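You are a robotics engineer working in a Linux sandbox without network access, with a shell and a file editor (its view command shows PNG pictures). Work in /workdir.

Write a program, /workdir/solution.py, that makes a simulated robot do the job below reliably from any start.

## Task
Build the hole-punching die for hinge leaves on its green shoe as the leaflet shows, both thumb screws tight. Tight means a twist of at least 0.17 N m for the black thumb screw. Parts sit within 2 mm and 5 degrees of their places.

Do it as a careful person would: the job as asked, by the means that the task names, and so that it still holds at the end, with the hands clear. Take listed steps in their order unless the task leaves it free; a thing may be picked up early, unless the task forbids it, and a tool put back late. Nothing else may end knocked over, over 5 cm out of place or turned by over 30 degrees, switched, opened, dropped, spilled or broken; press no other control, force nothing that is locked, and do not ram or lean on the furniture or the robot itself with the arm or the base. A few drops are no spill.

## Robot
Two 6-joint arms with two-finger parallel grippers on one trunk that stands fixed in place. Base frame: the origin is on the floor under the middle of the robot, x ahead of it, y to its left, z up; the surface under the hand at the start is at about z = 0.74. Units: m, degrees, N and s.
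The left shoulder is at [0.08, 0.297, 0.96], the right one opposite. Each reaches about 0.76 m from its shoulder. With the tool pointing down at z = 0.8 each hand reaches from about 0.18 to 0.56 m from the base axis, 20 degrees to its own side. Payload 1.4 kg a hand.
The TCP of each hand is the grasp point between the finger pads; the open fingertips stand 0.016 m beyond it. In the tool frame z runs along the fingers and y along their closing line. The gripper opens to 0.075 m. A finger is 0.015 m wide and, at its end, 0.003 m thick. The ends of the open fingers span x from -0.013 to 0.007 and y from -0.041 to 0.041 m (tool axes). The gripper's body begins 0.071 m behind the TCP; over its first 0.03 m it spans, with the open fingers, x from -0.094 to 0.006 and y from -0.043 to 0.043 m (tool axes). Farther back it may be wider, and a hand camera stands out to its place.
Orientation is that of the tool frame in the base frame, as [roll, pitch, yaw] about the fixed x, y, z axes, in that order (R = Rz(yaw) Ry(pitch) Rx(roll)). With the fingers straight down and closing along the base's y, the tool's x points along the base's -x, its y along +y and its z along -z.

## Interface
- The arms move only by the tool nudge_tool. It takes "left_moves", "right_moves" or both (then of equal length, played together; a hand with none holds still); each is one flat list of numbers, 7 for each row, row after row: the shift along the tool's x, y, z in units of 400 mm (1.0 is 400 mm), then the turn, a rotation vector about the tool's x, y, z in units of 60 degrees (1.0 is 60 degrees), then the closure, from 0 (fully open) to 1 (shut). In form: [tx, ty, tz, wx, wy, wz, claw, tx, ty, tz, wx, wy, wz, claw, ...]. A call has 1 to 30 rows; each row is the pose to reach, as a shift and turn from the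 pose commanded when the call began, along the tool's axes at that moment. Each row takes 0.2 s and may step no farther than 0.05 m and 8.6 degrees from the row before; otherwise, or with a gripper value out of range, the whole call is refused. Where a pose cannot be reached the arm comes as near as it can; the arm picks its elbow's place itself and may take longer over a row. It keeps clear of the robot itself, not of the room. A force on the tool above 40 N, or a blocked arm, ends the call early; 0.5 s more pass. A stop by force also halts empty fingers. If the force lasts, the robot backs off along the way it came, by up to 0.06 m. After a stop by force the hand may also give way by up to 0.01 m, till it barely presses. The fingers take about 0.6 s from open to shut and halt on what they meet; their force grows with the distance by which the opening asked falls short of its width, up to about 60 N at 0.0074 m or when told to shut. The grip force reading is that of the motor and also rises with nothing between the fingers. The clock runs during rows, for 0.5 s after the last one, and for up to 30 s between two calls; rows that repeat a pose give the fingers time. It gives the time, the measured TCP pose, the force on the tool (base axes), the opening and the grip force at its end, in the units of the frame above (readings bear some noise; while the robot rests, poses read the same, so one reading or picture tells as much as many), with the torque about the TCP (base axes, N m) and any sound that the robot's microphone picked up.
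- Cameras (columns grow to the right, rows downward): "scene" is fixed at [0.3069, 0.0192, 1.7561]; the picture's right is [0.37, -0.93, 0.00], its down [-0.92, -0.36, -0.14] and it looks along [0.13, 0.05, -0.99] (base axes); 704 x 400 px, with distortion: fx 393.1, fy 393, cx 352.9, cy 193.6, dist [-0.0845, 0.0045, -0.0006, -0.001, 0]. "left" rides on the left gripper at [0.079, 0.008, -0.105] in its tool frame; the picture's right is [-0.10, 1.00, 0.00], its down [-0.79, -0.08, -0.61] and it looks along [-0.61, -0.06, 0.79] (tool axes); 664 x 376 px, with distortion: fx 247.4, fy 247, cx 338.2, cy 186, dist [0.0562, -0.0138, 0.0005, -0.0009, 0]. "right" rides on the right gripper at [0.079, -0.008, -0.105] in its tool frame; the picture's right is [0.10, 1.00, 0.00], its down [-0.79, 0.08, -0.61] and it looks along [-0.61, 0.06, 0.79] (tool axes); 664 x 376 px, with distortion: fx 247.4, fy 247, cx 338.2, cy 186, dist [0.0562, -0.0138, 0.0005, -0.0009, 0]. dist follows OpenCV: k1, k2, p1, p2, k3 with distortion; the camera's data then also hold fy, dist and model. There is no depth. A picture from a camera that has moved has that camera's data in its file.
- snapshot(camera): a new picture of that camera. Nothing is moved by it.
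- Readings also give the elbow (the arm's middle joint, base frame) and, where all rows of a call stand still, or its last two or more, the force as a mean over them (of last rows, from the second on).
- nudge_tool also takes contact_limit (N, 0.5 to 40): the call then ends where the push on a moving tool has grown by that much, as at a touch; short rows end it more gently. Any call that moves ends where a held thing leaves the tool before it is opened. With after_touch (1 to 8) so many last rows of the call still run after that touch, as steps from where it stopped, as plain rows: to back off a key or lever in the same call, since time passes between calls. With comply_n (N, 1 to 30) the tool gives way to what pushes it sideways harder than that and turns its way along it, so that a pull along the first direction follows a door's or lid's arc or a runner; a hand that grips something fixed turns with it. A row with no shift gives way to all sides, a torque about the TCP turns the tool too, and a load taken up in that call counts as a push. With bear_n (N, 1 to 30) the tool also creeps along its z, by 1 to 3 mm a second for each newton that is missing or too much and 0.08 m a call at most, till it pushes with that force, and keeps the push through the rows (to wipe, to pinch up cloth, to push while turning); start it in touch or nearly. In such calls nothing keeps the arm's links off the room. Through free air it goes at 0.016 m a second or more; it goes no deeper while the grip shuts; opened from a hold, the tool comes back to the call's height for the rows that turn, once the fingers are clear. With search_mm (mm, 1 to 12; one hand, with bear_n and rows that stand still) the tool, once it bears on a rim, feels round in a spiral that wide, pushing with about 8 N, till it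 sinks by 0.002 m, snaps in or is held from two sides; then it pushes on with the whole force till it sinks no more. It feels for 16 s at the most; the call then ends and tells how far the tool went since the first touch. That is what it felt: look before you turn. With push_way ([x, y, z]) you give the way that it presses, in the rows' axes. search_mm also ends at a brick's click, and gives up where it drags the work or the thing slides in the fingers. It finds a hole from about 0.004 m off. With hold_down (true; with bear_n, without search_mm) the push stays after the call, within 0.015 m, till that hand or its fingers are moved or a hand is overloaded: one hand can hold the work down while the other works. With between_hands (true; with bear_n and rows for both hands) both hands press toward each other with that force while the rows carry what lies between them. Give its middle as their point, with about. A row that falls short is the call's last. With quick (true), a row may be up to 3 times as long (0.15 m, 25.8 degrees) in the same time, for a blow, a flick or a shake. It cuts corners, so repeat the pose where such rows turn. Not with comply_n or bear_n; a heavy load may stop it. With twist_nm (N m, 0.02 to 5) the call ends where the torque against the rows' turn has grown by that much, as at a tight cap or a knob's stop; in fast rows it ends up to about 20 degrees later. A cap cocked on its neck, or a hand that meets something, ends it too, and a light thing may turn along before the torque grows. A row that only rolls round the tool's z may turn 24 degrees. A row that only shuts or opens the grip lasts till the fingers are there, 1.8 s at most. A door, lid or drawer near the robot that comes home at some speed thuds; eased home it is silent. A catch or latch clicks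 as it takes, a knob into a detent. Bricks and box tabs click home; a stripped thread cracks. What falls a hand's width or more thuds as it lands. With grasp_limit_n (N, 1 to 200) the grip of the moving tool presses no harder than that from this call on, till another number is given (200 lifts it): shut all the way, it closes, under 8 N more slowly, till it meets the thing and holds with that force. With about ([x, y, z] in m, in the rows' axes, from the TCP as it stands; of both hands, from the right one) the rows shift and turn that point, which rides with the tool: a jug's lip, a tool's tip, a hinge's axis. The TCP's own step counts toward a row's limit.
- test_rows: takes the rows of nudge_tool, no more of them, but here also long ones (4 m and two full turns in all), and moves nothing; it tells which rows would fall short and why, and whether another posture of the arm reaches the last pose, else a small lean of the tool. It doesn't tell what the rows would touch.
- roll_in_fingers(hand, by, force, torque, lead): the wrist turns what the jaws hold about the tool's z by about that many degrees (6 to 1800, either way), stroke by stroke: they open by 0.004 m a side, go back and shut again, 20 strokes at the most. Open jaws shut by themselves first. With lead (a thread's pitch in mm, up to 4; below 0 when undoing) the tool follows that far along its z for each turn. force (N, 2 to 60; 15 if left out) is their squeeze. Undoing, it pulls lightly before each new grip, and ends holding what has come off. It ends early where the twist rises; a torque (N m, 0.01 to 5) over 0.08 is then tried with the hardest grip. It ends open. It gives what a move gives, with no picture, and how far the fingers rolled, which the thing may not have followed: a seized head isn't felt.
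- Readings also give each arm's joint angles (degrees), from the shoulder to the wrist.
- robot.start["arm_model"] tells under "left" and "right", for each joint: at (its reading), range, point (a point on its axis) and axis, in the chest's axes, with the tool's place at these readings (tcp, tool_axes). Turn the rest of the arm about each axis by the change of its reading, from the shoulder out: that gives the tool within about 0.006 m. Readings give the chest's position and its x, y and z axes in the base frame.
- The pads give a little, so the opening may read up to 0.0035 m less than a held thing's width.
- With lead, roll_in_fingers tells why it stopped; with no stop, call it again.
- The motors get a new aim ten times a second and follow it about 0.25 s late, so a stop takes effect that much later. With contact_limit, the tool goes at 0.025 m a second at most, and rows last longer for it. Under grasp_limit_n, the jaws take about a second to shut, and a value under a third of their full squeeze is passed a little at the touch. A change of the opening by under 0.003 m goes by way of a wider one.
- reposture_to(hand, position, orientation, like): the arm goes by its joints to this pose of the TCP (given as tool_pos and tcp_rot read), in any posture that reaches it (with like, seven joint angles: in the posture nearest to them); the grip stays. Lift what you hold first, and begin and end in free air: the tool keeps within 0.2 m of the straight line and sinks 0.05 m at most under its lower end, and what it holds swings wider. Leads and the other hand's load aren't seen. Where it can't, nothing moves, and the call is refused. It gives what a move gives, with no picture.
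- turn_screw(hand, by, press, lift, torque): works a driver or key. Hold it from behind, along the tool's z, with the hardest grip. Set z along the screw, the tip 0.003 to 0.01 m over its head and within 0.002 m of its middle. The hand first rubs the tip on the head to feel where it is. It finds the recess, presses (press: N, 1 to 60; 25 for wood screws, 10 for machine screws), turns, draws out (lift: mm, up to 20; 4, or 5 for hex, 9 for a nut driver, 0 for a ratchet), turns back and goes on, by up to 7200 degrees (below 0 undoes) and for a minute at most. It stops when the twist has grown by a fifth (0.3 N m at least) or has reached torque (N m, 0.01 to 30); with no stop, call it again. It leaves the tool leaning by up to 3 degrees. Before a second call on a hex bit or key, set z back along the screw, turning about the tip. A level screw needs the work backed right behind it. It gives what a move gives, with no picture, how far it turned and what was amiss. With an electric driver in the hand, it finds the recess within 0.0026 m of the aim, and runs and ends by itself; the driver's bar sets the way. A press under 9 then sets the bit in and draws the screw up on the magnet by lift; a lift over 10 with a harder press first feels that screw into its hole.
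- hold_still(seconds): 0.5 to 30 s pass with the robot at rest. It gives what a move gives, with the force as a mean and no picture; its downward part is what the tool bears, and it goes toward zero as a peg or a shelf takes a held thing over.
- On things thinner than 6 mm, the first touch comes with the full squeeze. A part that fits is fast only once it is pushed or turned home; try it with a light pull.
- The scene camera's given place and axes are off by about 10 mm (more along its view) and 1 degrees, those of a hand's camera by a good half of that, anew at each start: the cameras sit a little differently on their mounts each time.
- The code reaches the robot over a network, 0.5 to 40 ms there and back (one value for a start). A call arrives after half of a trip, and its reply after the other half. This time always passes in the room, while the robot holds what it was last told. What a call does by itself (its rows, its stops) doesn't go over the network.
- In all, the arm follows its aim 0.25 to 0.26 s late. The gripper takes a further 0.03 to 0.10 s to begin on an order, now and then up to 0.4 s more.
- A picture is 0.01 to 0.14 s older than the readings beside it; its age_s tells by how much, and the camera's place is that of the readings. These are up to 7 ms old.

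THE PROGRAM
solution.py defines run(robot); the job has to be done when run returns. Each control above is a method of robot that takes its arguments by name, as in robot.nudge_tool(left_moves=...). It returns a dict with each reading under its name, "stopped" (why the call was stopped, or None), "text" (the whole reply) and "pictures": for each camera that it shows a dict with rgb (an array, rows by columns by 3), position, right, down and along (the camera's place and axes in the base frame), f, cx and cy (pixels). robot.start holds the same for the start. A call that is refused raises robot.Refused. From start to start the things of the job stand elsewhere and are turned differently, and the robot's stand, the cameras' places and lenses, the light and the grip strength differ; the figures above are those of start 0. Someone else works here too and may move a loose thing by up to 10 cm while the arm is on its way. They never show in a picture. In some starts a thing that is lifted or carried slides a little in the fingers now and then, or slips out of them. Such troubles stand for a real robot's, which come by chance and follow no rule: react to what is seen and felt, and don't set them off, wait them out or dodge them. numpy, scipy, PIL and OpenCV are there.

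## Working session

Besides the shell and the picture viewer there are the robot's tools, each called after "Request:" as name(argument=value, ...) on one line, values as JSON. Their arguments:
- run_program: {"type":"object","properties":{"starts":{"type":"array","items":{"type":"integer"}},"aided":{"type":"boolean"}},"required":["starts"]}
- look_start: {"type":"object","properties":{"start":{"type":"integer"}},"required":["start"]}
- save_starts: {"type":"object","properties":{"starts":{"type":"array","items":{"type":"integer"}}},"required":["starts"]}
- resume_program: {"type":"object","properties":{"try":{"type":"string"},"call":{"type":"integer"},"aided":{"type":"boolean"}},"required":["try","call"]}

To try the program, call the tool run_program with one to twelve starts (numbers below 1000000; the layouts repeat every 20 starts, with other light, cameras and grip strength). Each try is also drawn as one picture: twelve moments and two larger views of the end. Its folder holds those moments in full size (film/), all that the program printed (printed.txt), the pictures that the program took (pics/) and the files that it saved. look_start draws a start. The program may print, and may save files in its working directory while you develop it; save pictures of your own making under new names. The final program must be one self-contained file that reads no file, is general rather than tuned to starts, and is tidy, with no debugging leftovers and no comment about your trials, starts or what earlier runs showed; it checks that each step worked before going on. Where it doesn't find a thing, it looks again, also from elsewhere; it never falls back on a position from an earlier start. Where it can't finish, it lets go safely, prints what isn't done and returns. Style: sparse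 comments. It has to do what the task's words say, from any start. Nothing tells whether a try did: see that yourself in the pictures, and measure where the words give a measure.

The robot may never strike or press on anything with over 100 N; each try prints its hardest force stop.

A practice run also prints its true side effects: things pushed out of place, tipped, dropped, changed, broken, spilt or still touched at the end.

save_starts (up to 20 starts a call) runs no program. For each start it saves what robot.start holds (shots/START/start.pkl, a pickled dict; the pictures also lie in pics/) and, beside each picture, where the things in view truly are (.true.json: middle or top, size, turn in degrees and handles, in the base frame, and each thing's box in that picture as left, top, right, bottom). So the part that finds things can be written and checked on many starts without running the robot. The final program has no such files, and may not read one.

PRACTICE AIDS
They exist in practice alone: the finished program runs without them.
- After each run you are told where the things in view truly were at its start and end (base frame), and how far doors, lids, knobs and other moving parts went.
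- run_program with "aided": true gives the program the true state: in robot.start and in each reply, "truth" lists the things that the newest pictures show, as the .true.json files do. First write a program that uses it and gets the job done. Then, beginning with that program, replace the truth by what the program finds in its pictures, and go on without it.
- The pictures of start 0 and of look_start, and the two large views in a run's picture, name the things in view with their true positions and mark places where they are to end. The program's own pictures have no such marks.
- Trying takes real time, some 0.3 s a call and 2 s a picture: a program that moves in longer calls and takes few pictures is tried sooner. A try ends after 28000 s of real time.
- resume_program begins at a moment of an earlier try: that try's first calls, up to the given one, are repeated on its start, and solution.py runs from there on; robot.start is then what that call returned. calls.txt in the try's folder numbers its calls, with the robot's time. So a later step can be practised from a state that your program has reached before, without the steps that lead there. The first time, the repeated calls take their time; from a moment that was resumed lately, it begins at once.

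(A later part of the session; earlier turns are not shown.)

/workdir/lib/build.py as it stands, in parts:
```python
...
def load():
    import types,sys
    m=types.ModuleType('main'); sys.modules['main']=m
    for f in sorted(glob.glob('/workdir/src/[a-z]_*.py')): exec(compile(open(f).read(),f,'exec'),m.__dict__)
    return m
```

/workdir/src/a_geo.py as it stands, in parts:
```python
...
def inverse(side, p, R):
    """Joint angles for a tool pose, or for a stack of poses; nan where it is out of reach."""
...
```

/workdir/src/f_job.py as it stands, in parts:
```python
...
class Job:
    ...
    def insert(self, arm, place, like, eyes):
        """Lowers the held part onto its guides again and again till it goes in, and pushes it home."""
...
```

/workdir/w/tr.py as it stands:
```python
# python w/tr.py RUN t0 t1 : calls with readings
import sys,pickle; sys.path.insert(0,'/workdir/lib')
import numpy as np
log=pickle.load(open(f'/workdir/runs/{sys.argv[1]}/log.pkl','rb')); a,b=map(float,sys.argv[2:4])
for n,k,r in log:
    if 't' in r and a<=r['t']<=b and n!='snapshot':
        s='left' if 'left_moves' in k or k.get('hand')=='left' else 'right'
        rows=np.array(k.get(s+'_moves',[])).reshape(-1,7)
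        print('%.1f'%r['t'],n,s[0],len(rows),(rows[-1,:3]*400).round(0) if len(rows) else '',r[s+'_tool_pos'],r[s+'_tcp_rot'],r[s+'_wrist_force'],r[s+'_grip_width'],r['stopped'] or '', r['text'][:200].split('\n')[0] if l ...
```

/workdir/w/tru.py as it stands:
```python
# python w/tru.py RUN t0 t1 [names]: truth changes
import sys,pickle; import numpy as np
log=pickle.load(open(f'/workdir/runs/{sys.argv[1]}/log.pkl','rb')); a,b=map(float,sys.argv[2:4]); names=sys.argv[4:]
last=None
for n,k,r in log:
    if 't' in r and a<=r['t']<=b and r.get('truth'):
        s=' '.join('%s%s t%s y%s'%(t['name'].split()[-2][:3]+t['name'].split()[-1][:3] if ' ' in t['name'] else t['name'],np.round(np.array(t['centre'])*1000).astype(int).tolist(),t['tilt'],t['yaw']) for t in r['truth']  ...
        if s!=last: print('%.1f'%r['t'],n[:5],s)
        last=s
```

View /workdir/runs/031_start91/film.png

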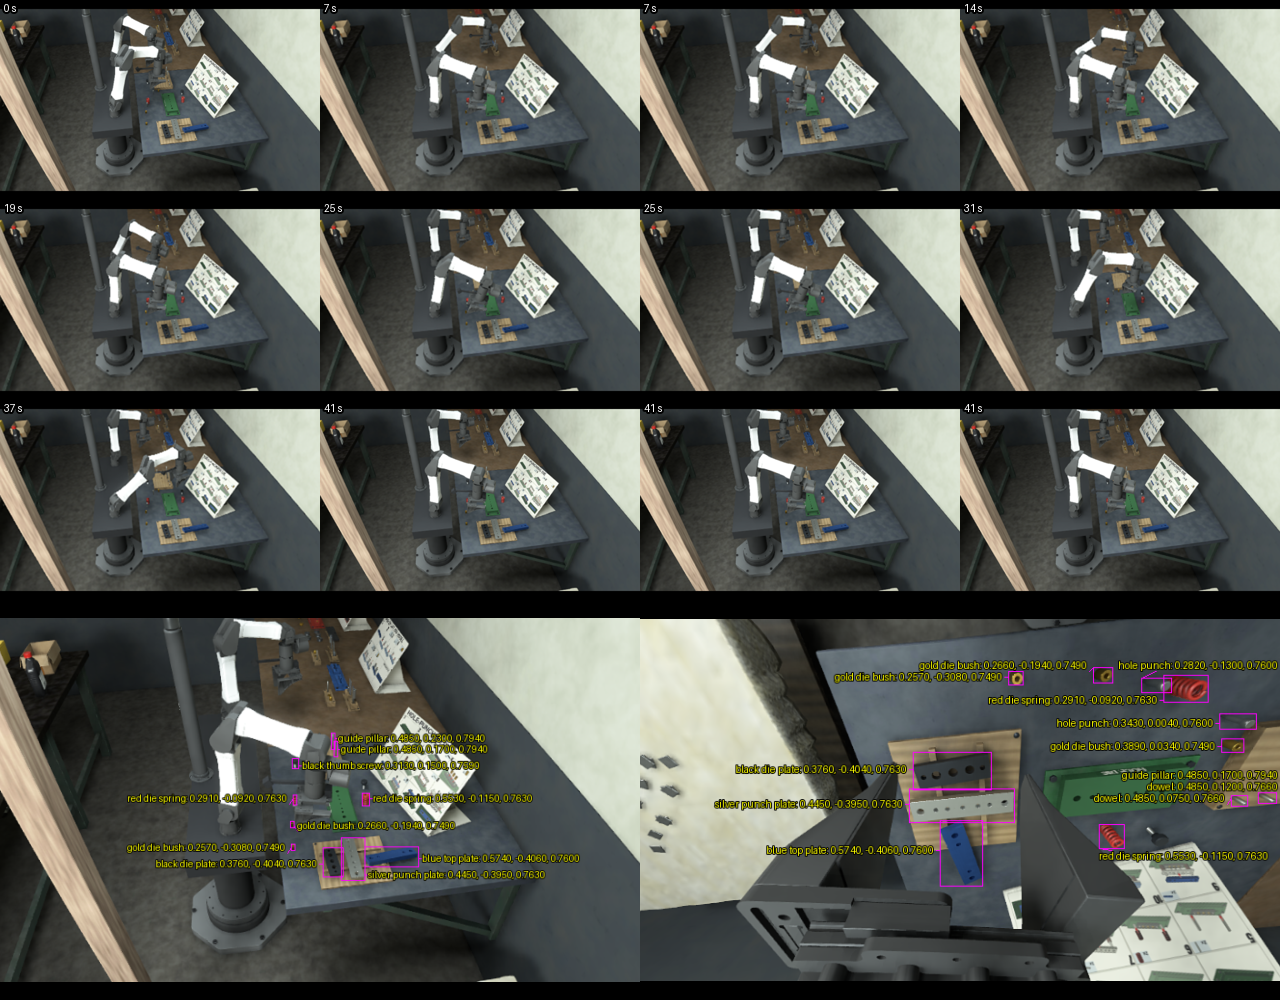

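```bash
cd /workdir && sed -n 1,140p src/a_geo.py
```

```text
"""Builds the hole-punching die: dowels, die plate, bushes, pillars, springs, punch plate, punches, top plate, screws.

One Kalman filter holds the errors of both arms and the poses of all things. It is fed by fitting the things'
edges to the pictures of the hand cameras. Lengths are in m, joint angles in degrees.
"""
import cv2
import numpy as np
from scipy.spatial import ConvexHull
from scipy.spatial.transform import Rotation

MM = 1e-3
DEG = np.pi / 180
EYE = np.eye(3)
UP = EYE[2]
TABLE = 0.74
norm = np.linalg.norm


# ---------------------------------------------------------------- geometry

def skew(v):
    return np.array([[0, -v[2], v[1]], [v[2], 0, -v[0]], [-v[1], v[0], 0]])


def cross(a, b):
    return np.stack([a[..., 1] * b[..., 2] - a[..., 2] * b[..., 1], a[..., 2] * b[..., 0] - a[..., 0] * b[..., 2],
                     a[..., 0] * b[..., 1] - a[..., 1] * b[..., 0]], -1)


def unit(v):
    return v / (norm(v, axis=-1, keepdims=True) + 1e-12)


def rot(v):
    return cv2.Rodrigues(np.asarray(v, float))[0]


def apply(R, v):
    return (R @ np.asarray(v)[..., None])[..., 0]


def rotvec(R):
    return Rotation.from_matrix(R).as_rotvec()


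def turned(axis, degrees):
    """Turns about the x, y or z axis (0, 1, 2) by one angle or by a stack of them."""
    a = np.asarray(degrees)[..., None, None] * DEG
    K = skew(EYE[axis])
    return EYE + np.sin(a) * K + (1 - np.cos(a)) * (K @ K)


def yawed(degrees):
    return turned(2, degrees)


def bearing(v):
    return np.arctan2(v[..., 1], v[..., 0]) / DEG


def lean(v):
    """The angle between a direction and straight up."""
    return np.arccos(np.clip(v[..., 2], -1, 1)) / DEG


def wrap(angle, period=360):
    return (angle + period / 2) % period - period / 2


def swing(a, b):
    """The shortest rotation vector that turns direction a into b."""
    axis = cross(a, b)
    return unit(axis) * np.arctan2(norm(axis), a @ b)


def lever(r):
    """Carries a twist (shift, turn) over to the point that lies r farther on."""
    A = np.eye(6)
    A[:3, 3:] = -skew(r)
    return A


def twice(R):
    return np.kron(np.eye(2), R)


def tool_axes(heading, tilt):
    """Fingers down, then swung by tilt toward heading; they close on a level line."""
    return yawed(heading) @ turned(1, -tilt) @ np.diag([-1., 1, -1])


# ---------------------------------------------------------------- kinematics

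JOINT_LOW = np.array([-148, -88, 24, -88, 2, -118.])
JOINT_HIGH = np.array([173, 118, 175, 88, 178, 118.])
LINK_MASS = np.array([1.47, .98, .47, .4, .7])


def forward(side, q):
    """Tool pose, and a point and the direction of each joint axis. side is 1 for left, -1 for right."""
    points = np.array([[.06, 0, .96], [.08, 0, .96], [.08, 0, 1.224], [.02, 0, 1.469], [.02, 0, 1.543],
                       [.02, 0, 1.543], [.064, -.1663 * side, 1.543]]) + [0, .3 * side, 0]
    axes = np.array([[0, 0, -side], [0, 1, 0], [0, 1, 0], [0, 1, 0], [-side, 0, 0], [0, 1, 0.]])
    R, p = EYE, np.zeros(3)
    for i in range(6):
        r = rot(axes[i] * q[i] * DEG)
        points[i], axes[i], p, R = R @ points[i] + p, R @ axes[i], p + R @ (points[i] - r @ points[i]), R @ r
    return R @ points[6] + p, R @ np.array([[1, 0, 0], [0, 0, -side], [0, side, 0]]), points[:6], axes


def inverse(side, p, R):
    """Joint angles for a tool pose, or for a stack of poses; nan where it is out of reach."""
    x, z = R[..., 0], R[..., 2]
    wrist = p - .044 * x - .1663 * z - [.06, .3 * side, .96]
    a = np.arctan2(wrist[..., 1], wrist[..., 0])
    out = np.stack([np.cos(a), np.sin(a), 0 * a], -1)
    pitch = np.arctan2((z * out).sum(-1), z[..., 2]) % (2 * np.pi)
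    r = (wrist * out).sum(-1) - .02 - .074 * np.sin(pitch)
    h = wrist[..., 2] - .074 * np.cos(pitch)
    upper, fore = .264, np.hypot(.06, .245)
    c = (r * r + h * h - upper ** 2 - fore ** 2) / (2 * upper * fore)
    bend = np.where(abs(c) <= 1, np.arccos(np.clip(c, -1, 1)), np.nan)
    q2 = np.arctan2(r, h) - np.arctan2(fore * np.sin(bend), upper + fore * np.cos(bend))
    q3 = bend + np.arctan2(.06, .245)
    q5 = np.arccos(np.clip(-side * cross(out, z)[..., 2], -1, 1))
    x0 = np.cos(pitch)[..., None] * out - np.sin(pitch)[..., None] * UP
    q6 = np.arctan2((cross(x0, x) * z).sum(-1), (x0 * x).sum(-1))
    return np.stack([-side * a, q2, q3, pitch - q2 - q3, q5, -side * q6], -1) / DEG


def joint_room(q):
    """Degrees left to the nearest joint limit."""
    return np.nan_to_num(np.minimum(q - JOINT_LOW, JOINT_HIGH - q).min(-1), nan=-99)


def jacobian(p, points, axes):
    """Twist of the tool at p for one degree of each joint."""
    return np.vstack([cross(axes, p - points).T, axes.T]) * DEG
```

```bash
cd /workdir && cat > w/q4.py <<'E'
import sys,glob,pickle; sys.path.insert(0,'/workdir/lib')
from dbg import *
out=[]
for f in sorted(glob.glob('runs/0[23]*/log.pkl')):
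    try: log=pickle.load(open(f,'rb'))
    except Exception as e: continue
    if log[0][2].get('t',0)!=0: continue
    cmd={}
    for n,k,r in log:
        if n=='reposture_to':
            cmd[k['hand']]=(np.array(k['position']),Rotation.from_euler('xyz',k['orientation'],degrees=True).as_matrix())
        if n=='nudge_tool':
            s='left' if 'left_moves' in k else 'right'; side=1 if s=='left' else -1
            if s not in cmd: continue
            if r['stopped'] or 'out of reach' in r['text']: del cmd[s]; continue
            rows=np.array(k[s+'_moves']).reshape(-1,7); p,R=cmd[s]
            cmd[s]=p+R@rows[-1,:3]*.4,R@rot(rows[-1,3:6]*60*DEG)
            qc=inverse(side,*cmd[s]); q=np.delete(r[s+'_joint angles'],2)
            if qc[3]>74 and r[s+'_tool_pos'][2]>.89: out.append((f.split('/')[1],s,r['t'],qc,q))
print(len(out))
for o in out:
    if o[3][3]-o[4][3]>1.6: print(o[0],o[1],o[2],o[3].round(1),(o[3]-o[4]).round(1))
import collections
A=np.array([np.r_[o[3],o[3]-o[4]] for o in out])
print('n with q4>82',(A[:,3]>82).sum(),'n with q4>85',(A[:,3]>85).sum())
E
python w/q4.py 2>&1 | tail -60
```

```text
937
029_start41 right 32.8 [24.5 50.4 42.7 86.2 90.1  4.3] [ 0.1 -0.2  0.2  4.8  0.  -0.1]
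029_start46 right 33.2 [24.5 50.3 42.6 86.1 90.   4.3] [-0.  -0.6  0.4  2.1  0.2 -0. ]
029_start51 right 33.2 [24.5 50.2 42.8 86.1 90.1  4.3] [-0.  -0.8  1.   5.6 -0.1 -0.1]
029_start52 left 13.8 [24.5 50.4 42.8 86.2 90.1  4.3] [ 0.1  0.1 -0.1  3.1 -0.2 -0. ]
029_start52 right 33.5 [24.5 50.4 42.4 86.3 90.1  4.3] [ 0.1 -0.2  0.3  4.3  0.1 -0.1]
029_start58 left 13.2 [24.5 50.6 42.2 86.4 90.1  4.3] [-0.  -0.4  0.3  1.7  0.  -0.3]
029_start59 left 13.7 [24.5 50.4 42.8 86.2 90.1  4.3] [-0.1  0.4 -1.1  1.6 -0.1 -0.2]
030_start61 right 35.8 [24.5 50.5 42.4 86.4 90.1  4.3] [ 0.1 -0.8  1.1  5.3 -0.1 -0.1]
030_start62 left 13.7 [24.5 50.4 42.5 86.2 90.1  4.3] [-0.  -0.4  0.1  1.6  0.  -0.3]
030_start67 right 1123.5 [32.8 24.2 99.3 78.8 86.3 21.7] [ 0.3 -1.5 -0.2  2.8  1.2 -1.9]
030_start68 left 14.0 [24.5 50.4 42.6 86.3 90.1  4.3] [-0.1  0.5 -0.8  3.7  0.  -0.1]
030_start70 left 13.6 [24.5 50.7 42.3 86.4 90.1  4.3] [-0.1  0.6 -0.8  1.9 -0.1 -0.3]
030_start78 left 13.8 [24.5 50.3 42.3 86.4 90.   4.3] [-0.  -0.1 -0.4  1.7 -0.1 -0.2]
030_start79 left 13.7 [24.5 50.4 42.5 86.3 90.1  4.3] [-0.1 -0.1 -0.1  1.8 -0.  -0.3]
031_start82 left 13.5 [24.5 50.5 42.3 86.5 89.9  4.3] [ 0.1  0.1  0.3  1.9  0.1 -0.2]
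031_start86 right 33.6 [24.5 50.7 42.3 86.5 90.   4.3] [-0.   0.1  0.8  2.5  0.1 -0. ]
031_start91 right 33.6 [24.5 50.2 42.8 86.2 90.1  4.3] [-0.  -0.4  0.3  5.8 -0.1 -0.2]
031_start92 left 13.8 [24.5 50.6 42.5 86.3 90.   4.3] [ 0.1 -0.4  0.4  3.2 -0.   0.1]
031_start92 right 34.0 [24.5 50.2 42.7 86.3 90.1  4.3] [-0.1  0.4 -0.9  4.4  0.  -0.2]
031_start95 right 33.8 [24.4 50.3 42.6 86.3 89.9  4.3] [-0.1 -0.  -0.3  2.9  0.1 -0.4]
n with q4>82 147 n with q4>85 75
```

```bash
cd /workdir && cat w/s.sh; grep -h TROUBLE runs/031_*/out.txt | cut -c6- | sed 's/[0-9.]\+/N/g' | sort | uniq -c | sort -rn; for r in 86 94; do echo == $r; grep TROUBLE runs/031_start$r/out.txt; done; awk '$1>=735 && $1<=880' runs/031_start86/out.txt | cut -c1-170
```

```text
#!/bin/bash
# short summary of a run
for r in "$@"; do echo "== $r"; awk '/landed/{n++} /lower/{m++} /TAKE/{c=c" "$(NF-3)} /SEEK/{s++} /TROUBLE|Error|^END|Stopped|hand:|^TRUTH|DROPPED/{printf "\n  !%s\n", substr($0,1,150)} /checkpoint/{gsub(/:/,"",$0); printf "%s%s[L%d G%d%s%s] ", $2, ($3=="plate"?"P":""), n, m, c, (s?" S"s:""); n=0; m=0; c=""; s=0}' /workdir/runs/$r/out.txt | grep -v '^$'; done
      7 TROUBLE  the screw is not where it should be
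      4 TROUBLE  the hand has met something
      4 TROUBLE  stopped in row N (right hand): the held thing left the tool; the commanded pose is now the measured one
      3 TROUBLE  the arm fell short
      2 TROUBLE  the hand does not get down to the part
      2 TROUBLE  the fingers missed the screw
      2 TROUBLE  stopped in row N (left hand): the held thing left the tool; the commanded pose is now the measured one
      1 TROUBLE  the spring is not where it should be
      1 TROUBLE  the screw does not go in
      1 TROUBLE  the dowel does not go in
      1 TROUBLE  the bush is not where it should be
      1 TROUBLE  stopped in row N (right hand): the force on the tool passed its limit at N N (the readings are from after the stop); the commanded pose is now the measured one
      1 TROUBLE  a pose is out of reach
== 86
 227 TROUBLE  the dowel does not go in
 239 TROUBLE  a pose is out of reach
 809 TROUBLE  stopped in row 8 (right hand): the force on the tool passed its limit at 40 N (the readings are from after the stop); the commanded pose is now the measured one
1630 TROUBLE  stopped in row 8 (right hand): the held thing left the tool; the commanded pose is now the measured one
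== 94
 581 TROUBLE  the hand has met something
1145 TROUBLE  stopped in row 9 (left hand): the held thing left the tool; the commanded pose is now the measured one
 740    look [0.91 0.50] foot [-1.5 -0.1 41.5] axis [-6.7 -0.2] sd [0.2 0.1 0.3]
 744    landed [ 0.4 -0.6  0.0] 4.38 aim [ 0.0  0.0  0.0] trim [-1.4 -0.8  0.0]
 745    pressed [-0.0 -0.9  0.0] 11.33 [-0.160 -0.240  0.750]
 750    pushed [ 0.1 -0.8 -1.3] [  0.8   0.5  11.0]
 751    look [0.95 0.81] foot [-1.3 -0.1 41.4] axis [-6.5 -0.2] sd [0.2 0.1 0.4]
 751    seen [-0.2 -0.0  0.0] 74.21
 755    look [0.87 0.73] spring [ 0.396 -0.209  0.763] lean 0.7
 755    left at [ 0.0 -1.1  0.7] 0.71
 755 TAKE punch plate [ 0.378 -0.397  0.757] lean 0.4 arm 1 cost 2.06 0.57 tilt 0.45
 765    look [0.78] punch plate [ 0.378 -0.397  0.757] lean 0.4
 769    lower [ 0.6 -0.8  1.5]
 772    lower [ 0.4 -0.5 -0.3]
 772    look [0.75] punch plate [ 0.378 -0.397  0.757] lean 0.4
 773    grip 41.90
 775    look [0.73] foot [ 0.1 -0.  15.3] axis [-0.1 -0. ] sd [0.1 0.1 0.2]
 775  PUT cost 0.38 True foot [ 0.1 -0.  15.3] axis [-0.1 -0. ] sd [0.1 0.1 0.2]
 802    look [0.80 0.56] foot [ 0.3 -0.1 14.8] axis [ 0.1 -0.8] sd [0.1 0.1 0.2]
 805    landed [-1.4 -0.8 -0.1] 1.50 aim [ 0.0  0.0  0.0] trim [-1.6 -0.6  0.0]
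 807    pressed [-1.4 -1.9 -0.1] 5.22 [-0.2  0.3  0.0]
 809 TROUBLE  stopped in row 8 (right hand): the force on the tool passed its limit at 40 N (the readings are from after the stop); the commanded pose is now the measured
 811  PUT cost 8.38 True foot [ 0.3 -0.1 14.8] axis [ 0.1 -0.8] sd [0.1 0.1 0.2]
 817    look [0.80 0.62] foot [ 0.4 -0.1 14.6] axis [ 0.5 -1. ] sd [0.1 0.1 0.2]
 820    landed [-1.1  0.5 -0.0] 1.05 aim [ 0.0  0.0  0.0] trim [-1.0 -0.3  0.1]
 822    pressed [-0.2  1.4 -0.1] 1.28 [ 1.5  1.1  5.9]
 825    swayed [-2.7  1.5 -0.2] 8.88 [-1.5 -0.8 -4.6]
 829    pushed [-0.5  1.3 -1.2] [  0.7   1.1  11.9]
 830    look [0.77 0.62] foot [ 0.5 -0.1 14.4] axis [ 0.5 -1.1] sd [0.1 0.1 0.2]
 830    seen [-1.2 -0.1 -0.0] 29.25
 833    look [0.82 0.73] punch plate [ 0.396 -0.136  0.808] lean 2.8
 833    left at [-0.7 -0.4  0.3] 2.79
 833 TAKE punch [ 0.32  -0.143  0.74 ] lean 0.3 arm 1 cost 3.57 0.00 tilt 0.27
 840    look [0.73] punch [ 0.319 -0.143  0.74 ] lean 0.3
 844    lower [ 0.9  0.1  0.6]
 844    look [0.73] punch [ 0.319 -0.143  0.74 ] lean 0.3
 845    grip 10.50
 847    look [0.72] foot [-4.6  0.4 49.8] axis [-0.8  0.4] sd [0.5 0.2 0.8]
 847  PUT cost 0.00 True foot [-4.6  0.4 49.8] axis [-0.8  0.4] sd [0.5 0.2 0.8]
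 855    look [0.67 0.51] foot [-4.9  0.4 50.1] axis [-0.7  0.5] sd [0.3 0.2 0.3]
 858    landed [ 1.6 -0.2  0.0] 3.01 aim [ 0.0  0.0  0.0] trim [-0.6 -0.4  0.1]
 860    pressed [-0.1  0.6  0.0] 10.76 [-0.0  0.2  1.5]
 863    pushed [-0.4 -0.2 -0.6] [  1.5   1.2  13.4]
 864    look [0.51 -1.00] foot [-4.2  0.4 50.5] axis [-0.   0.6] sd [1.  0.2 0.5]
 864    seen [-0.8 -0.6  0.0] 32.24
 868    look [0.58 0.42] punch [ 0.396 -0.137  0.785] lean 0.5
 868    left at [-0.4 -0.7 -0.5] 0.46
 868 TAKE punch [ 0.272 -0.021  0.74 ] lean 0.6 arm 1 cost 3.40 0.00 tilt 0.65
 880    look [0.66] punch [ 0.272 -0.021  0.74 ] lean 0.7
```

```bash
cd /workdir && cat src/b_see.py
```

```text
# ---------------------------------------------------------------- pictures

class Field:
    """Values for each pixel of a picture, within a span, kept as whole numbers to save memory."""

    def __init__(self, values, span, kind=np.uint8):
        self.zero = np.iinfo(kind).max // 2
        self.unit = span / self.zero
        self.data = (values / self.unit + self.zero + .5).clip(0, 2 * self.zero).astype(kind)

    def values(self):
        return (self.data.astype(np.float32) - self.zero) * self.unit

    def at(self, uv):
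        flat = uv.astype(np.float32).reshape(-1, 2)
        rows = np.pad(flat, ((0, 256 - len(flat) % 256), (0, 0))).reshape(-1, 256, 2)
        found = cv2.remap(self.data, rows, None, cv2.INTER_LINEAR, borderMode=cv2.BORDER_REPLICATE)
        found = found.reshape(rows.size // 2, -1)[:len(flat)].reshape(*uv.shape[:-1], found.size * 2 // rows.size)
        return (found.astype(np.float32) - self.zero) * self.unit


class View:
    """A picture of a hand camera, with the state of its arm."""

    def __init__(self, picture, arm):
        self.rgb, self.arm, self.state = picture['rgb'], arm, arm.state
        self.focal = np.array([picture['f'], picture['fy']])
        self.centre = np.array([picture['cx'], picture['cy']])
        self.dist = np.array(picture['dist'], float)
        self.size = np.array(self.rgb.shape[1::-1])
        self.cache, self.outlines = {}, {}
        self.locate()

    def locate(self):
        self.p, self.R, self.A = self.arm.camera(self.state)
        self.fingers = self.arm.solids(self.state, False)
        p, R, _ = self.arm.tool(self.state)
        self.gripper_row = self.project(p + R @ [.008, 0, -.062])[1]

    def share(self, body):
        """The share of a body's edges that was found in the picture, or -1 if it should not show."""
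        return self.outlines[body].fit if body in self.outlines else -1

    def project(self, X):
        return self.pixel((X - self.p) @ self.R)

    def pixel(self, C):
        z = np.maximum(C[..., 2], 1e-3)
        x, y = C[..., 0] / z, C[..., 1] / z
        r = np.minimum(x * x + y * y, 3)
        k1, k2, p1, p2, k3 = self.dist.tolist()
        (fx, fy), (cx, cy) = self.focal.tolist(), self.centre.tolist()
        return np.stack([(x * k + 2 * p1 * x * y + p2 * (r + 2 * x * x)) * fx + cx,
                         (y * k + p1 * (r + 2 * y * y) + 2 * p2 * x * y) * fy + cy], -1)

    def rays(self, uv):
        K = np.array([[self.focal[0], 0, self.centre[0]], [0, self.focal[1], self.centre[1]], [0, 0, 1]])
        xy = cv2.undistortPoints(np.array(uv, float).reshape(-1, 1, 2), K, self.dist).reshape(-1, 2)
        return np.c_[xy, np.ones(len(xy))] @ self.R.T

    def on_plane(self, uv, z):
        rays = self.rays(uv)
        return self.p + rays * ((z - self.p[2]) / np.minimum(rays[:, 2], -1e-3))[:, None]

    def inside(self, uv):
        u, v = uv[..., 0], uv[..., 1]
        behind_gripper = (v > self.gripper_row) & (abs(u - self.centre[0]) < 270)
        return (u > 4) & (v > 4) & (u < self.size[0] - 5) & (v < self.size[1] - 5) & ~behind_gripper

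    @property
    def image(self):
        """Brightness and two colour differences, on a scale on which shade and light count alike."""
        if 'image' not in self.cache:
            log = cv2.LUT(self.rgb, (np.log(np.arange(256) + 24.) * 100).astype(np.float32))
            self.cache['image'] = Field(cv2.transform(log, np.array([[.3, .4, .3], [.9, -.9, 0], [.4, .4, -.8]])), 600, np.uint16)
        return self.cache['image']

    def edge_field(self, blur):
        """The direction of the edges (as a doubled angle), with their strength levelled."""
        if blur not in self.cache:
            smooth = cv2.GaussianBlur(self.image.values(), (0, 0), .8)
            gx, gy = (cv2.Sobel(smooth, -1, *d, scale=1 / 8) for d in ((1, 0), (0, 1)))
            xx, yy, xy = (cv2.transform(a * b, np.ones((1, 3))) for a, b in ((gx, gx), (gy, gy), (gx, gy)))
            level = np.sqrt(xx + yy + 1e-6) * (np.sqrt(xx + yy) + 4)
            self.cache[blur] = Field(cv2.GaussianBlur(cv2.merge([(xx - yy) / level, 2 * xy / level]), (0, 0), blur), 1)
        return self.cache[blur]

    def agreement(self, uv, normal, blur):
        """How well the picture bears out edges at uv (any leading shape) with these normals."""
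        field = self.edge_field(blur).at(uv)
        nx, ny = normal[..., 0], normal[..., 1]
        return field[..., 0] * (nx * nx - ny * ny) + field[..., 1] * 2 * nx * ny

    def nearest_edge(self, uv, normal, radius, darker):
        """Offset along the normal and strength of the likeliest edge; darker tells which side must be darker."""
        k = np.arange(-2 * radius - 2, 2 * radius + 3) * .5
        line = uv[:, None] + normal[:, None] * k[:, None]
        along = (normal[:, ::-1] * [.8, -.8])[:, None]
        profile = self.image.at(line) / 2 + (self.image.at(line + along) + self.image.at(line - along)) / 4
        slope, k = profile[:, 2:] - profile[:, :-2], k[2:-2]
        g = np.where(darker[:, None] * slope[..., 0] <= 0, norm(slope, axis=2), 0)
        peaks = (g[:, 1:-1] >= g[:, :-2]) & (g[:, 1:-1] > g[:, 2:])
        score = np.sqrt(g[:, 1:-1]) * peaks * np.exp(-(k / radius) ** 2)
        i, j = np.arange(len(uv)), score.argmax(1)
        a, b, c = g[i, j], g[i, j + 1], g[i, j + 2]
        return k[j] + .25 * np.clip((a - c) / np.minimum(a - 2 * b + c, -1e-6), -1, 1), b * (score[i, j] > 0)


class Outline:
    """The edges of one body that a view should show, and how they shift with a twist of the body."""

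    def __init__(self, view, body, pose, lines, is_hole):
        self.view, self.body = view, body
        self.origin, self.R, A = pose
        self.A = A - lever(self.origin - view.p) @ view.A
        self.X, self.step = lines[:, :3] @ self.R.T + self.origin, lines[:, 3:] @ self.R.T
        self.outward = cross(self.step, self.R[:, 2]) * is_hole[:, None]
        self.keep(view.inside(view.project(self.X)) & ((self.X - view.p) @ view.R[:, 2] > .02))

    def keep(self, chosen):
        self.X, self.step, self.outward = self.X[chosen], self.step[chosen], self.outward[chosen]

    def prepare(self):
        view, X = self.view, self.X
        self.uv = view.project(X)
        slope = np.stack([view.project(X + e * 1e-5) - self.uv for e in EYE], -1) / 1e-5
        along = np.einsum('nij,nj->ni', slope, self.step)
        self.weight = np.minimum(norm(along, axis=1) / 3, 1)
        self.normal = unit(along)[:, ::-1] * [-1, 1]
        self.darker = -np.sign(np.einsum('ni,nij,nj->n', self.normal, slope, self.outward))
        self.shift = np.concatenate([slope, cross((X - self.origin)[:, None], slope)], -1)
        self.J = np.einsum('ni,nij->nj', self.normal, self.shift)

    def moved(self, twist):
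        return self.view.project((self.X - self.origin) @ rot(twist[3:]).T + self.origin + twist[:3])

    def match(self, twist, radius):
        """Normal equations for the twist from the edges near the moved outline; sets the share that fits."""
        offset, strength = self.view.nearest_edge(self.moved(twist), self.normal, radius, self.darker)
        trust = strength ** 2 / (strength ** 2 + 7 ** 2)
        self.support = strength ** 2 / (strength ** 2 + 4 ** 2) * np.exp(-(offset / .9) ** 2)
        self.fit = np.average(self.support, weights=self.weight)
        w = self.weight * trust / (1 + (offset / (.25 * radius)) ** 2) / (.25 * radius) ** 2
        return (self.J.T * w) @ self.J, self.J.T @ (w * (offset + self.J @ twist))


def certainty(outlines):
    """How well some views bear out a part. All its quarters must show, which a strip of shade or a long edge does not."""
    if not outlines:
        return 0
    total, weight = np.array([0, 0, 0, .135 * (outlines[0].R[2, 2] > .9)]), np.full(4, .3)
    for o in outlines:
        quarters = o.body.shape.quarters((o.X - o.origin) @ o.R, o.step @ o.R, (o.view.p - o.origin) @ o.R) * o.weight
        quarters /= quarters.sum(1, keepdims=True) + 3
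        total += quarters @ o.support
        weight += quarters.sum(1)
    return 1 / np.mean(weight / (total + 1e-6))


def root_of(covariance):
    values, vectors = np.linalg.eigh(covariance)
    return vectors * np.sqrt(values.clip(0))


def rough_twists(outlines, S, random):
    """Searches the uncertain directions for the twists that lay the outlines on the pictures' edges."""
    root = root_of(S)
    shift = np.concatenate([o.shift @ root[6 * i:6 * i + 6] for i, o in enumerate(outlines)])
    uv, normal, weight = (np.concatenate([getattr(o, name) for o in outlines]) for name in ('uv', 'normal', 'weight'))
    source = np.concatenate([np.full(len(o.X), id(o.view)) for o in outlines])
    thin = max(1, len(uv) // 220)
    shift, uv, normal, weight, source = (x[::thin] for x in (shift, uv, normal, weight, source))
    flat = shift.reshape(-1, len(S))
    values, vectors = np.linalg.eigh(flat.T @ flat / len(uv))
    wide = values > .8 ** 2
    if not wide.any():
        return np.zeros(len(S))
    pixels, basis = np.sqrt(values[wide]), vectors[:, wide]
    modes = (flat @ basis).T.astype(np.float32)
    best = np.zeros((1, len(pixels)))
    widest = float(pixels.max())
    stages = [(np.inf, 3, int(np.clip(8 * widest ** 2, 100, 2500)))] if widest > 2.5 else []
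    stages += [(6, 3, 400)] * (widest > 6) + [(3, 3, 300)] * (widest > 6) + [(2, 1.2, 250), (1, 1.2, 150)]
    for spread, blur, count in stages:
        steps = random.normal(size=(count, len(pixels))) * np.minimum(1.2, spread / pixels)
        trials = np.vstack([best, best[random.integers(len(best), size=count)] + steps])
        at = uv + (trials.astype(np.float32) @ modes).reshape(len(trials), -1, 2)
        score = -.25 * (trials ** 2).sum(1)
        for view in dict.fromkeys(o.view for o in outlines):
            k = source == id(view)
            score += view.agreement(at[:, k], normal[k], blur) @ weight[k] * thin if k.any() else 0
        best = trials[np.argsort(-score)[:12 if spread > 3 else 4]]
    return root @ basis @ best[0]


# ---------------------------------------------------------------- estimate

class Body:
    """A thing with its pose: in the room, or in the tool frame of the arm that holds it."""

    def __init__(self, world, kind, p, R, covariance):
        self.world, self.kind, self.shape = world, kind, SHAPES[kind]
        self.p, self.R = np.array(p, float), R
        self.holder = None
        self.seat = None
        self.tight = False
        self.misses = 0
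        self.slot = world.add_states(covariance)

    def pose(self):
        A = np.zeros((6, len(self.world.P)))
        if self.holder is None:
            A[:, self.slot] = np.eye(6)
            return self.p, self.R, A
        p, R, tool = self.holder.tool()
        A[:, self.slot] = twice(R)
        return p + R @ self.p, R @ self.R, A + lever(R @ self.p) @ tool

    def point(self, x=0., y=0., z=0.):
        p, R, _ = self.pose()
        return p + R @ [x, y, z]

    def middle(self):
        return self.point(*self.shape.centre)

    def correct(self, change):
        self.p, self.R = self.p + change[self.slot][:3], rot(change[self.slot][3:]) @ self.R

    def reverse(self):
        """Takes the top of an even part for its foot."""
        step, A = self.R[:, 2] * self.shape.height, self.pose()[2]
        self.p, self.R = self.p + step, self.R @ turned(1, 180)
        self.world.redefine(self.slot, lever(step) @ A)

    def certainty(self, views):
        return certainty([view.outlines[self] for view in views if self in view.outlines])

    def loosen(self, shift, turn):
        """Adds uncertainty, in mm and degrees: in the room's axes, or in the tool's and about the pads."""
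        A = lever(self.p - PADS) if self.holder else np.eye(6)
        self.world.P[self.slot, self.slot] += A @ spread_of(shift, turn) @ A.T

    def tie(self, base, point, shift, turn):
        """Takes in that the body sits square on a point of another, within so many mm and degrees."""
        (p, R, A), (bp, bR, bA) = self.pose(), base.pose()
        error = np.r_[bp + bR @ point - p, swing(R[:, 2], bR[:, 2]) if self.shape.round else rotvec(bR @ R.T)]
        self.world.observe(A - lever(p - bp) @ bA, error, np.sqrt(np.diag(spread_of(shift, turn))))

    def rest_at(self, height, angle):
        """Takes in that the middle of a round body lies at this height, and that its axis leans by this angle."""
        p, R, A = self.pose()
        r, axis = R @ self.shape.centre, R[:, 2]
        error = np.r_[height - (p + r)[2], swing(axis, yawed(bearing(axis)) @ turned(1, angle)[:, 2])]
        fixed = EYE[:2] if angle % 180 == 0 else unit(cross(UP, axis))[None]
        self.world.observe(np.vstack([lever(r)[2] @ A, fixed @ A[3:]]), np.r_[error[0], fixed @ error[1:]],
                           [.3 * MM] + [.3 * DEG] * len(fixed))

    def touch(self, guide, height):
        """Takes in that the body's foot bears on another body at this height."""
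        (p, _, A), (gp, _, gA) = self.pose(), guide.pose()
        self.world.observe((A - lever(p - gp) @ gA)[2:3], [height - p[2]], .8 * MM)

    def centre_in_hand(self):
        """Takes in that the closing fingers have centred the body, and squared it unless it lay far askew."""
        self.loosen([.5, 3, .4], [8, 1, 8])
        axes = self.R.T[2:] if self.shape.round else self.R.T[1:]
        r = axes.T @ axes @ (PADS - self.p)
        A = np.zeros((len(axes) + 1, len(self.world.P)))
        A[0, self.slot], A[1:, self.slot] = lever(r)[1], np.c_[0 * axes, cross(axes, EYE[1])]
        wedged = max(norm(axes[:, 1]) - 4 * DEG, 0) * (not self.shape.round)
        self.world.observe(A, -np.r_[(self.p + r)[1], axes[:, 1]], [.15 * MM + .005 * wedged] + [.3 * DEG + .6 * wedged] * len(axes))

    def pass_to(self, holder):
        p, R, A = self.pose()
        if holder is not None:
            tp, tR, tool = holder.tool()
            p, R, A = tR.T @ (p - tp), tR.T @ R, twice(tR.T) @ (A - lever(p - tp) @ tool)
        self.p, self.R, self.holder = p, R, holder
        self.world.redefine(self.slot, A)


def spread_of(shift, turn):
    return np.diag(np.r_[np.ones(3) * shift * MM, np.ones(3) * turn * DEG] ** 2)


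class World:
    def __init__(self):
        self.P = np.zeros((0, 0))
        self.arms, self.bodies, self.doubts = [], [], []
        self.random = np.random.default_rng(0)

    def add_states(self, covariance):
        slot = slice(len(self.P), len(self.P) + len(covariance))
        self.P = np.pad(self.P, (0, len(covariance)))
        self.P[slot, slot] = covariance
        return slot

    def add(self, kind, p, R, shift, turn):
        self.bodies.append(Body(self, kind, p, R, spread_of(shift, turn)))
        return self.bodies[-1]

    def suppose(self, kind, p, R):
        """Adds a part as found by a search."""
        if not SHAPES[kind].round:
            return self.add(kind, p, R, 2, 1)
        return self.add(kind, p, R, *(([2, 2, .4], [.6, .6, 2]) if abs(R[2, 2]) < .7 else ([2, 2, 1], 2)))

    def doubt(self, body):
        """Forgets a body; it takes more to believe in one at this place again."""
        self.bodies.remove(body)
        self.doubts.append((body.kind, body.middle()))

    def doubted(self, kind, middle):
        return sum(k == kind and norm(middle - other) < .012 for k, other in self.doubts)

    def all(self, kind):
        return [b for b in self.bodies if b.kind == kind]

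    def lying(self, but=None):
        """The bodies that no hand holds."""
        return [b for b in self.bodies if not b.holder and b is not but]

    def redefine(self, slot, A):
        self.P[slot] = A @ self.P
        self.P[:, slot] = self.P @ A.T

    def correct(self, change):
        for thing in self.arms + self.bodies:
            thing.correct(change)

    def observe(self, A, error, sigma):
        """Takes in that A times the change of the state is error, give or take sigma."""
        PA = self.P @ A.T
        gain = PA @ np.linalg.inv(A @ PA + np.diag(np.ones(len(A)) * np.square(sigma)))
        self.correct(gain @ error)
        self.P -= gain @ PA.T
        self.P = (self.P + self.P.T) / 2

    def outlines(self, view, bodies):
        view.locate()
        poses = {b: b.pose() for b in self.bodies}
        found = []
        for body in bodies:
            p, R, _ = poses[body]
            if norm(p - view.p) < (.45 if body.shape.round else .7):
                found.append(Outline(view, body, poses[body], *body.shape.edges((view.p - p) @ R)))
        found = [o for o in found if len(o.X) >= 8]
        if not found:
            return []
        X = np.vstack([o.X for o in found])
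        owner = np.concatenate([np.full(len(o.X), id(o.body)) for o in found])
        seen = np.ones(len(X), bool)
        for body, (p, R, _) in poses.items():
            near = seen & (norm(cross(unit(X - view.p), p + R @ body.shape.centre - view.p), axis=1) < body.shape.reach + MM)
            for chosen, margin in ((near & (owner == id(body)), -.2 * MM), (near & (owner != id(body)), .6 * MM * body.shape.round - .1 * MM)):
                for solid in body.shape.solids if chosen.any() else ():
                    seen[chosen] &= ~solid.hides((view.p - p) @ R, (X[chosen] - p) @ R, margin)
        for arm in self.arms:
            for solid, p, R in arm.solids(view.state if arm is view.arm else None, arm is not view.arm):
                seen &= ~solid.hides((view.p - p) @ R, (X - p) @ R, MM)
        for o in found:
            o.keep(seen[owner == id(o.body)])
        found = [o for o in found if len(o.X) >= 8]
        for o in found:
            o.prepare()
        return [o for o in found if o.weight.sum() > 4]

    def align(self, outlines):
        """The twists that fit the outlines to their picture, with what the filter needs to take them in."""
        A = np.vstack([o.A for o in outlines])
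        PA = self.P @ A.T
        S = A @ PA
        blocks = [slice(6 * i, 6 * i + 6) for i in range(len(outlines))]
        for o, k in zip(outlines, blocks):
            S[k, k] += spread_of(.6 * norm(o.origin - o.view.p), .03)
        own = np.array([np.sqrt(np.trace(o.shift.mean(0) @ S[k, k] @ o.shift.mean(0).T)) for o, k in zip(outlines, blocks)])
        twists = rough_twists(outlines, S, self.random) if own.max() > 1.5 else np.zeros(len(S))
        for radius in (4, 3, 2, 2) if own.max() > 1.5 else (3, 2, 2):
            H, b = np.zeros_like(S), np.zeros(len(S))
            for o, k in zip(outlines, blocks):
                Hk, bk = o.match(twists[k], radius)
                if radius > 2 or o.fit > .25:
                    H[k, k], b[k] = Hk, bk
            M = np.linalg.inv(np.eye(len(S)) + H @ S)
            twists = S @ M @ b
        for o, k in zip(outlines, blocks):
            o.twist = twists[k]
        return PA @ M @ b, PA @ M @ H @ PA.T

    def fit(self, views, bodies):
        """Corrects the estimate by some pictures, each of which keeps the outlines that it shows."""
        for last in (False, False, True):
            outlines = [o for view in views for o in self.outlines(view, bodies)]
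            if not outlines:
                return
            change, learnt = self.align(outlines)
            self.correct(change)
            if last or max(abs(o.shift @ o.twist).max() for o in outlines) < 6:
                break
        self.P -= (learnt + learnt.T) / 2
        for o in outlines:
            o.view.locate()
            o.view.outlines[o.body] = o

    def trial(self, kind, p, R, views):
        """How well some views bear out a part near this pose, and the pose that fits them. Nothing is taken in."""
        P, body = self.P, self.suppose(kind, p, R)
        outlines = [o for view in views for o in self.outlines(view, [body])]
        if outlines:
            body.correct(self.align(outlines)[0])
        self.P = P
        self.bodies.remove(body)
        return certainty(outlines), body.p, body.R

    def has_room(self, shape, middle, but=None):
        """Whether a part with its middle here keeps out of the other parts."""
        room = max(shape.shaft - 2 * MM, 3 * MM) if shape.round else 3 * MM
        return all(solid.distance((middle - b.pose()[0]) @ b.pose()[1]) > room
                   for b in self.bodies if b.kind not in FIXTURES and b is not but for solid in b.shape.solids)
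```

```bash
cd /workdir && python w/tr.py 031_start86 804 812 | cut -c1-200;  python w/tru.py 031_start86 800 835 pillar 'punch plate'|cut -c1-160; echo; python w/tr.py 031_start94 566 600| cut -c1-200; awk '$1>=560 && $1<=625' runs/031_start94/out.txt | cut -c1-150; python w/tru.py 031_start94 560 600 plate|cut -c1-160; grep -B2 'fell short' runs/031_*/out.txt | cut -c1-150
```

```text
805.2 nudge_tool r 12 [ 5.  5. 42.] [0.3987, -0.1205, 0.8498] [-180.0, 3.7, -92.5] [0.2, 0.3, 0.2] 0.0419  
806.7 nudge_tool r 5 [1. 3. 6.] [0.3983, -0.1216, 0.8457] [-179.8, 3.2, -92.4] [-0.4, 0.3, 0.7] 0.0419  
808.9 nudge_tool r 8 [ 2. -1. 28.] [0.4008, -0.1175, 0.8215] [-179.9, 4.5, -92.2] [0.4, 0.4, 1.5] 0.0419 stopped in row 8 (right hand): the force on the tool passed its limit at 40 N (the readings are
810.3 nudge_tool r 4 [ -4.  -1. -43.] [0.397, -0.1191, 0.8448] [178.7, 3.8, -92.2] [0.4, 0.3, -6.1] 0.0419  
811.0 reposture_to r 0  [0.3979, -0.1183, 0.8436] [178.9, 4.0, -92.2] [0.7, -0.1, -4.2] 0.0419  
800.8 nudge guipil[405, -53, 791] t0 y-126.0 guipil[405, -197, 791] t0 y-123.0 punpla[402, -122, 863] t1 y90.0
805.2 nudge guipil[405, -54, 791] t0 y-126.0 guipil[406, -199, 791] t3 y-124.0 punpla[404, -127, 842] t0 y90.0
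806.7 nudge guipil[404, -55, 791] t2 y-125.0 guipil[406, -199, 791] t4 y-124.0 punpla[404, -128, 838] t4 y90.0
808.9 nudge guipil[405, -52, 791] t2 y-124.0 guipil[405, -196, 791] t2 y-124.0 punpla[406, -123, 813] t1 y90.0
810.3 nudge guipil[404, -53, 791] t2 y-124.0 guipil[404, -197, 791] t2 y-124.0 punpla[403, -124, 835] t2 y90.0
811.0 repos guipil[404, -53, 791] t1 y-124.0 guipil[404, -197, 791] t1 y-124.0 punpla[403, -124, 835] t2 y90.0
814.2 nudge guipil[405, -53, 791] t0 y-124.0 guipil[405, -197, 791] t0 y-124.0 punpla[404, -123, 861] t2 y90.0
820.1 nudge guipil[406, -53, 791] t1 y-124.0 guipil[406, -198, 791] t1 y-124.0 punpla[404, -126, 842] t1 y90.0
821.6 nudge guipil[406, -53, 791] t1 y-124.0 guipil[406, -197, 791] t1 y-124.0 punpla[405, -125, 842] t1 y90.0
825.3 nudge guipil[404, -53, 791] t2 y-124.0 guipil[404, -197, 791] t2 y-124.0 punpla[403, -124, 833] t2 y90.0
827.2 nudge guipil[404, -53, 791] t1 y-124.0 guipil[405, -197, 791] t0 y-124.0 punpla[404, -125, 813] t1 y90.0
831.3 nudge guipil[404, -53, 791] t1 y-124.0 guipil[405, -197, 791] t0 y-124.0 punpla[404, -125, 813] t0 y90.0

567.6 nudge_tool r 15 [ 160. -131.   23.] [0.4434, -0.2001, 0.8057] [176.9, 37.8, -83.4] [0.0, -1.0, 0.0] 0.0557  
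571.1 nudge_tool r 14 [19. -2. 30.] [0.443, -0.1956, 0.7692] [176.8, 38.3, -83.0] [0.2, -0.2, -0.5] 0.0557  
572.5 nudge_tool r 2 [0. 0. 0.] [0.4425, -0.1958, 0.7693] [176.7, 38.3, -83.2] [1.6, 0.1, -0.4] 0.0417  
574.3 nudge_tool r 6 [-27.  -2. -31.] [0.4398, -0.1967, 0.7988] [175.2, 38.3, -84.1] [-1.1, -0.1, -4.8] 0.0417  
579.5 nudge_tool r 21 [-246.  -62.  104.] [0.4558, 0.0593, 0.8556] [175.3, 32.9, -90.3] [1.3, 1.7, -4.9] 0.0417  
580.7 nudge_tool r 3 [16. 12. 11.] [0.4533, 0.058, 0.8528] [174.9, 32.4, -90.5] [2.6, 1.0, -4.7] 0.0417  
583.8 nudge_tool r 12 [-14. -12. -14.] [0.4617, 0.0564, 0.8573] [175.7, 33.3, -90.4] [-2.4, -1.3, -5.9] 0.0417  
588.2 nudge_tool l 17 [  -2. -222.   25.] [0.2869, 0.1702, 0.9541] [-179.9, 39.6, 148.1] [-0.2, -0.5, 1.1] 0.0301  
591.6 nudge_tool r 12 [29.  5. 41.] [0.4652, 0.0643, 0.8448] [176.9, 35.3, -89.9] [0.9, -0.3, 1.0] 0.0417  
594.6 nudge_tool r 12 [-0. -1.  0.] [0.4651, 0.0641, 0.8437] [177.1, 35.0, -89.5] [1.0, -0.1, 0.2] 0.0417  
597.7 nudge_tool r 13 [-1. -1.  0.] [0.4664, 0.067, 0.8445] [176.7, 36.2, -89.6] [0.3, -0.7, -0.5] 0.0417  
599.2 nudge_tool r 5 [13.  5.  7.] [0.4663, 0.0664, 0.839] [176.7, 35.8, -89.8] [-1.1, -1.8, 1.9] 0.0417  
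 568    look [0.66] punch plate [ 0.456 -0.19   0.758] lean 0.7
 571    lower [ 1.2 -0.2 -0.9]
 571    look [0.53] punch plate [ 0.456 -0.19   0.758] lean 0.6
 572    grip 41.70
 574    look [0.68] foot [ 5.4  0.1 14.8] axis [37.7  0.2] sd [0.1 0.1 0.2]
 574  PUT cost 1.83 True foot [ 5.4  0.1 14.8] axis [37.7  0.2] sd [0.1 0.1 0.2]
 581 TROUBLE  the hand has met something
 581  PUT cost 9.83 True foot [ 5.4  0.1 14.8] axis [37.7  0.2] sd [0.1 0.1 0.2]
 588    look [0.66 0.77] foot [ 5.5  0.2 14.6] axis [37.7  0.1] sd [0.1 0.1 0.2]
 592    landed [-1.1 -1.7 -0.3] 0.40 aim [ 0.0  0.0  0.0] trim [ 1.2  0.6  0.1]
 595    landed [-1.2 -1.9  0.0] 1.60 aim [ 0.0  0.0  0.0] trim [ 1.7  1.3  0.2]
 598    landed [-0.1  1.2  0.2] 0.61 aim [ 0.0  0.0  0.0] trim [ 2.1  2.0  0.2]
 599    pressed [-0.0  1.0  0.0] 5.41 [ 0.0 -0.9  1.7]
 603    pushed [-1.6 -2.3  1.0] [ 0.1 -1.6 13.4]
 604    look [0.63 0.78] foot [ 5.8  0.1 15.1] axis [36.4 -0.4] sd [0.1 0.1 0.2]
 604    seen [-0.1 -1.8  0.5] 28.78
 607    look [0.63 0.83] punch plate [0.472 0.075 0.808] lean 0.5
 607    left at [ 0.0 -2.1  0.5] 0.46
 607 TAKE punch [0.318 0.109 0.74 ] lean 0.3 arm 0 cost 3.77 0.05 tilt 7.25
 621    look [0.57] punch [0.317 0.109 0.74 ] lean 0.2
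 624    lower [ 0.4  0.4 -0.2]
 624    look [0.55] punch [0.317 0.109 0.74 ] lean 0.2
564.0 nudge diepla[455, 75, 767] t0 y-90.0 punpla[438, -194, 763] t0 y-83.0 toppla[304, -85, 747] t0 y90.0
574.3 nudge diepla[455, 75, 767] t0 y-90.0 punpla[435, -194, 792] t1 y-83.0 toppla[304, -85, 747] t0 y90.0
579.5 nudge diepla[455, 75, 767] t0 y-90.0 punpla[443, 70, 851] t4 y-89.0 toppla[304, -85, 747] t0 y90.0
580.7 nudge diepla[455, 75, 767] t0 y-90.0 punpla[442, 68, 849] t4 y-89.0 toppla[304, -85, 747] t0 y90.0
583.8 nudge diepla[455, 75, 767] t0 y-90.0 punpla[449, 66, 853] t3 y-90.0 toppla[304, -85, 747] t0 y90.0
588.2 nudge diepla[455, 75, 767] t0 y-90.0 punpla[450, 66, 853] t3 y-90.0 toppla[304, -85, 747] t0 y90.0
591.6 nudge diepla[455, 75, 767] t0 y-90.0 punpla[455, 74, 842] t1 y-90.0 toppla[304, -85, 747] t0 y90.0
594.6 nudge diepla[455, 75, 767] t0 y-90.0 punpla[455, 74, 841] t1 y-90.0 toppla[304, -85, 747] t0 y90.0
597.7 nudge diepla[455, 75, 767] t0 y-90.0 punpla[456, 77, 842] t1 y-90.0 toppla[304, -85, 747] t0 y90.0
599.2 nudge diepla[455, 75, 767] t0 y-90.0 punpla[456, 77, 836] t5 y-90.0 toppla[304, -85, 747] t0 y90.0
runs/031_start80/out.txt- 613    pressed [ 0.3  1.1 -0.0] 0.60 [ 0.9 -0.2  5.0]
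runs/031_start80/out.txt- 617    swayed [-2.5 -3.6 -0.2] 4.29 [-0.3  0.5 -0.9]
runs/031_start80/out.txt: 620 TROUBLE  the arm fell short
--
runs/031_start80/out.txt-2175 SEEK [screw] [ 0.270  0.210  0.740] 2
runs/031_start80/out.txt-2192 SEEK [screw] [ 0.660  0.210  0.740] 2
runs/031_start80/out.txt:2199 TROUBLE  the arm fell short
--
runs/031_start80/out.txt-2328 SEEK [screw] [ 0.270 -0.210  0.740] 2
runs/031_start80/out.txt-2355 SEEK [screw] [ 0.660 -0.210  0.740] 2
runs/031_start80/out.txt:2362 TROUBLE  the arm fell short
```

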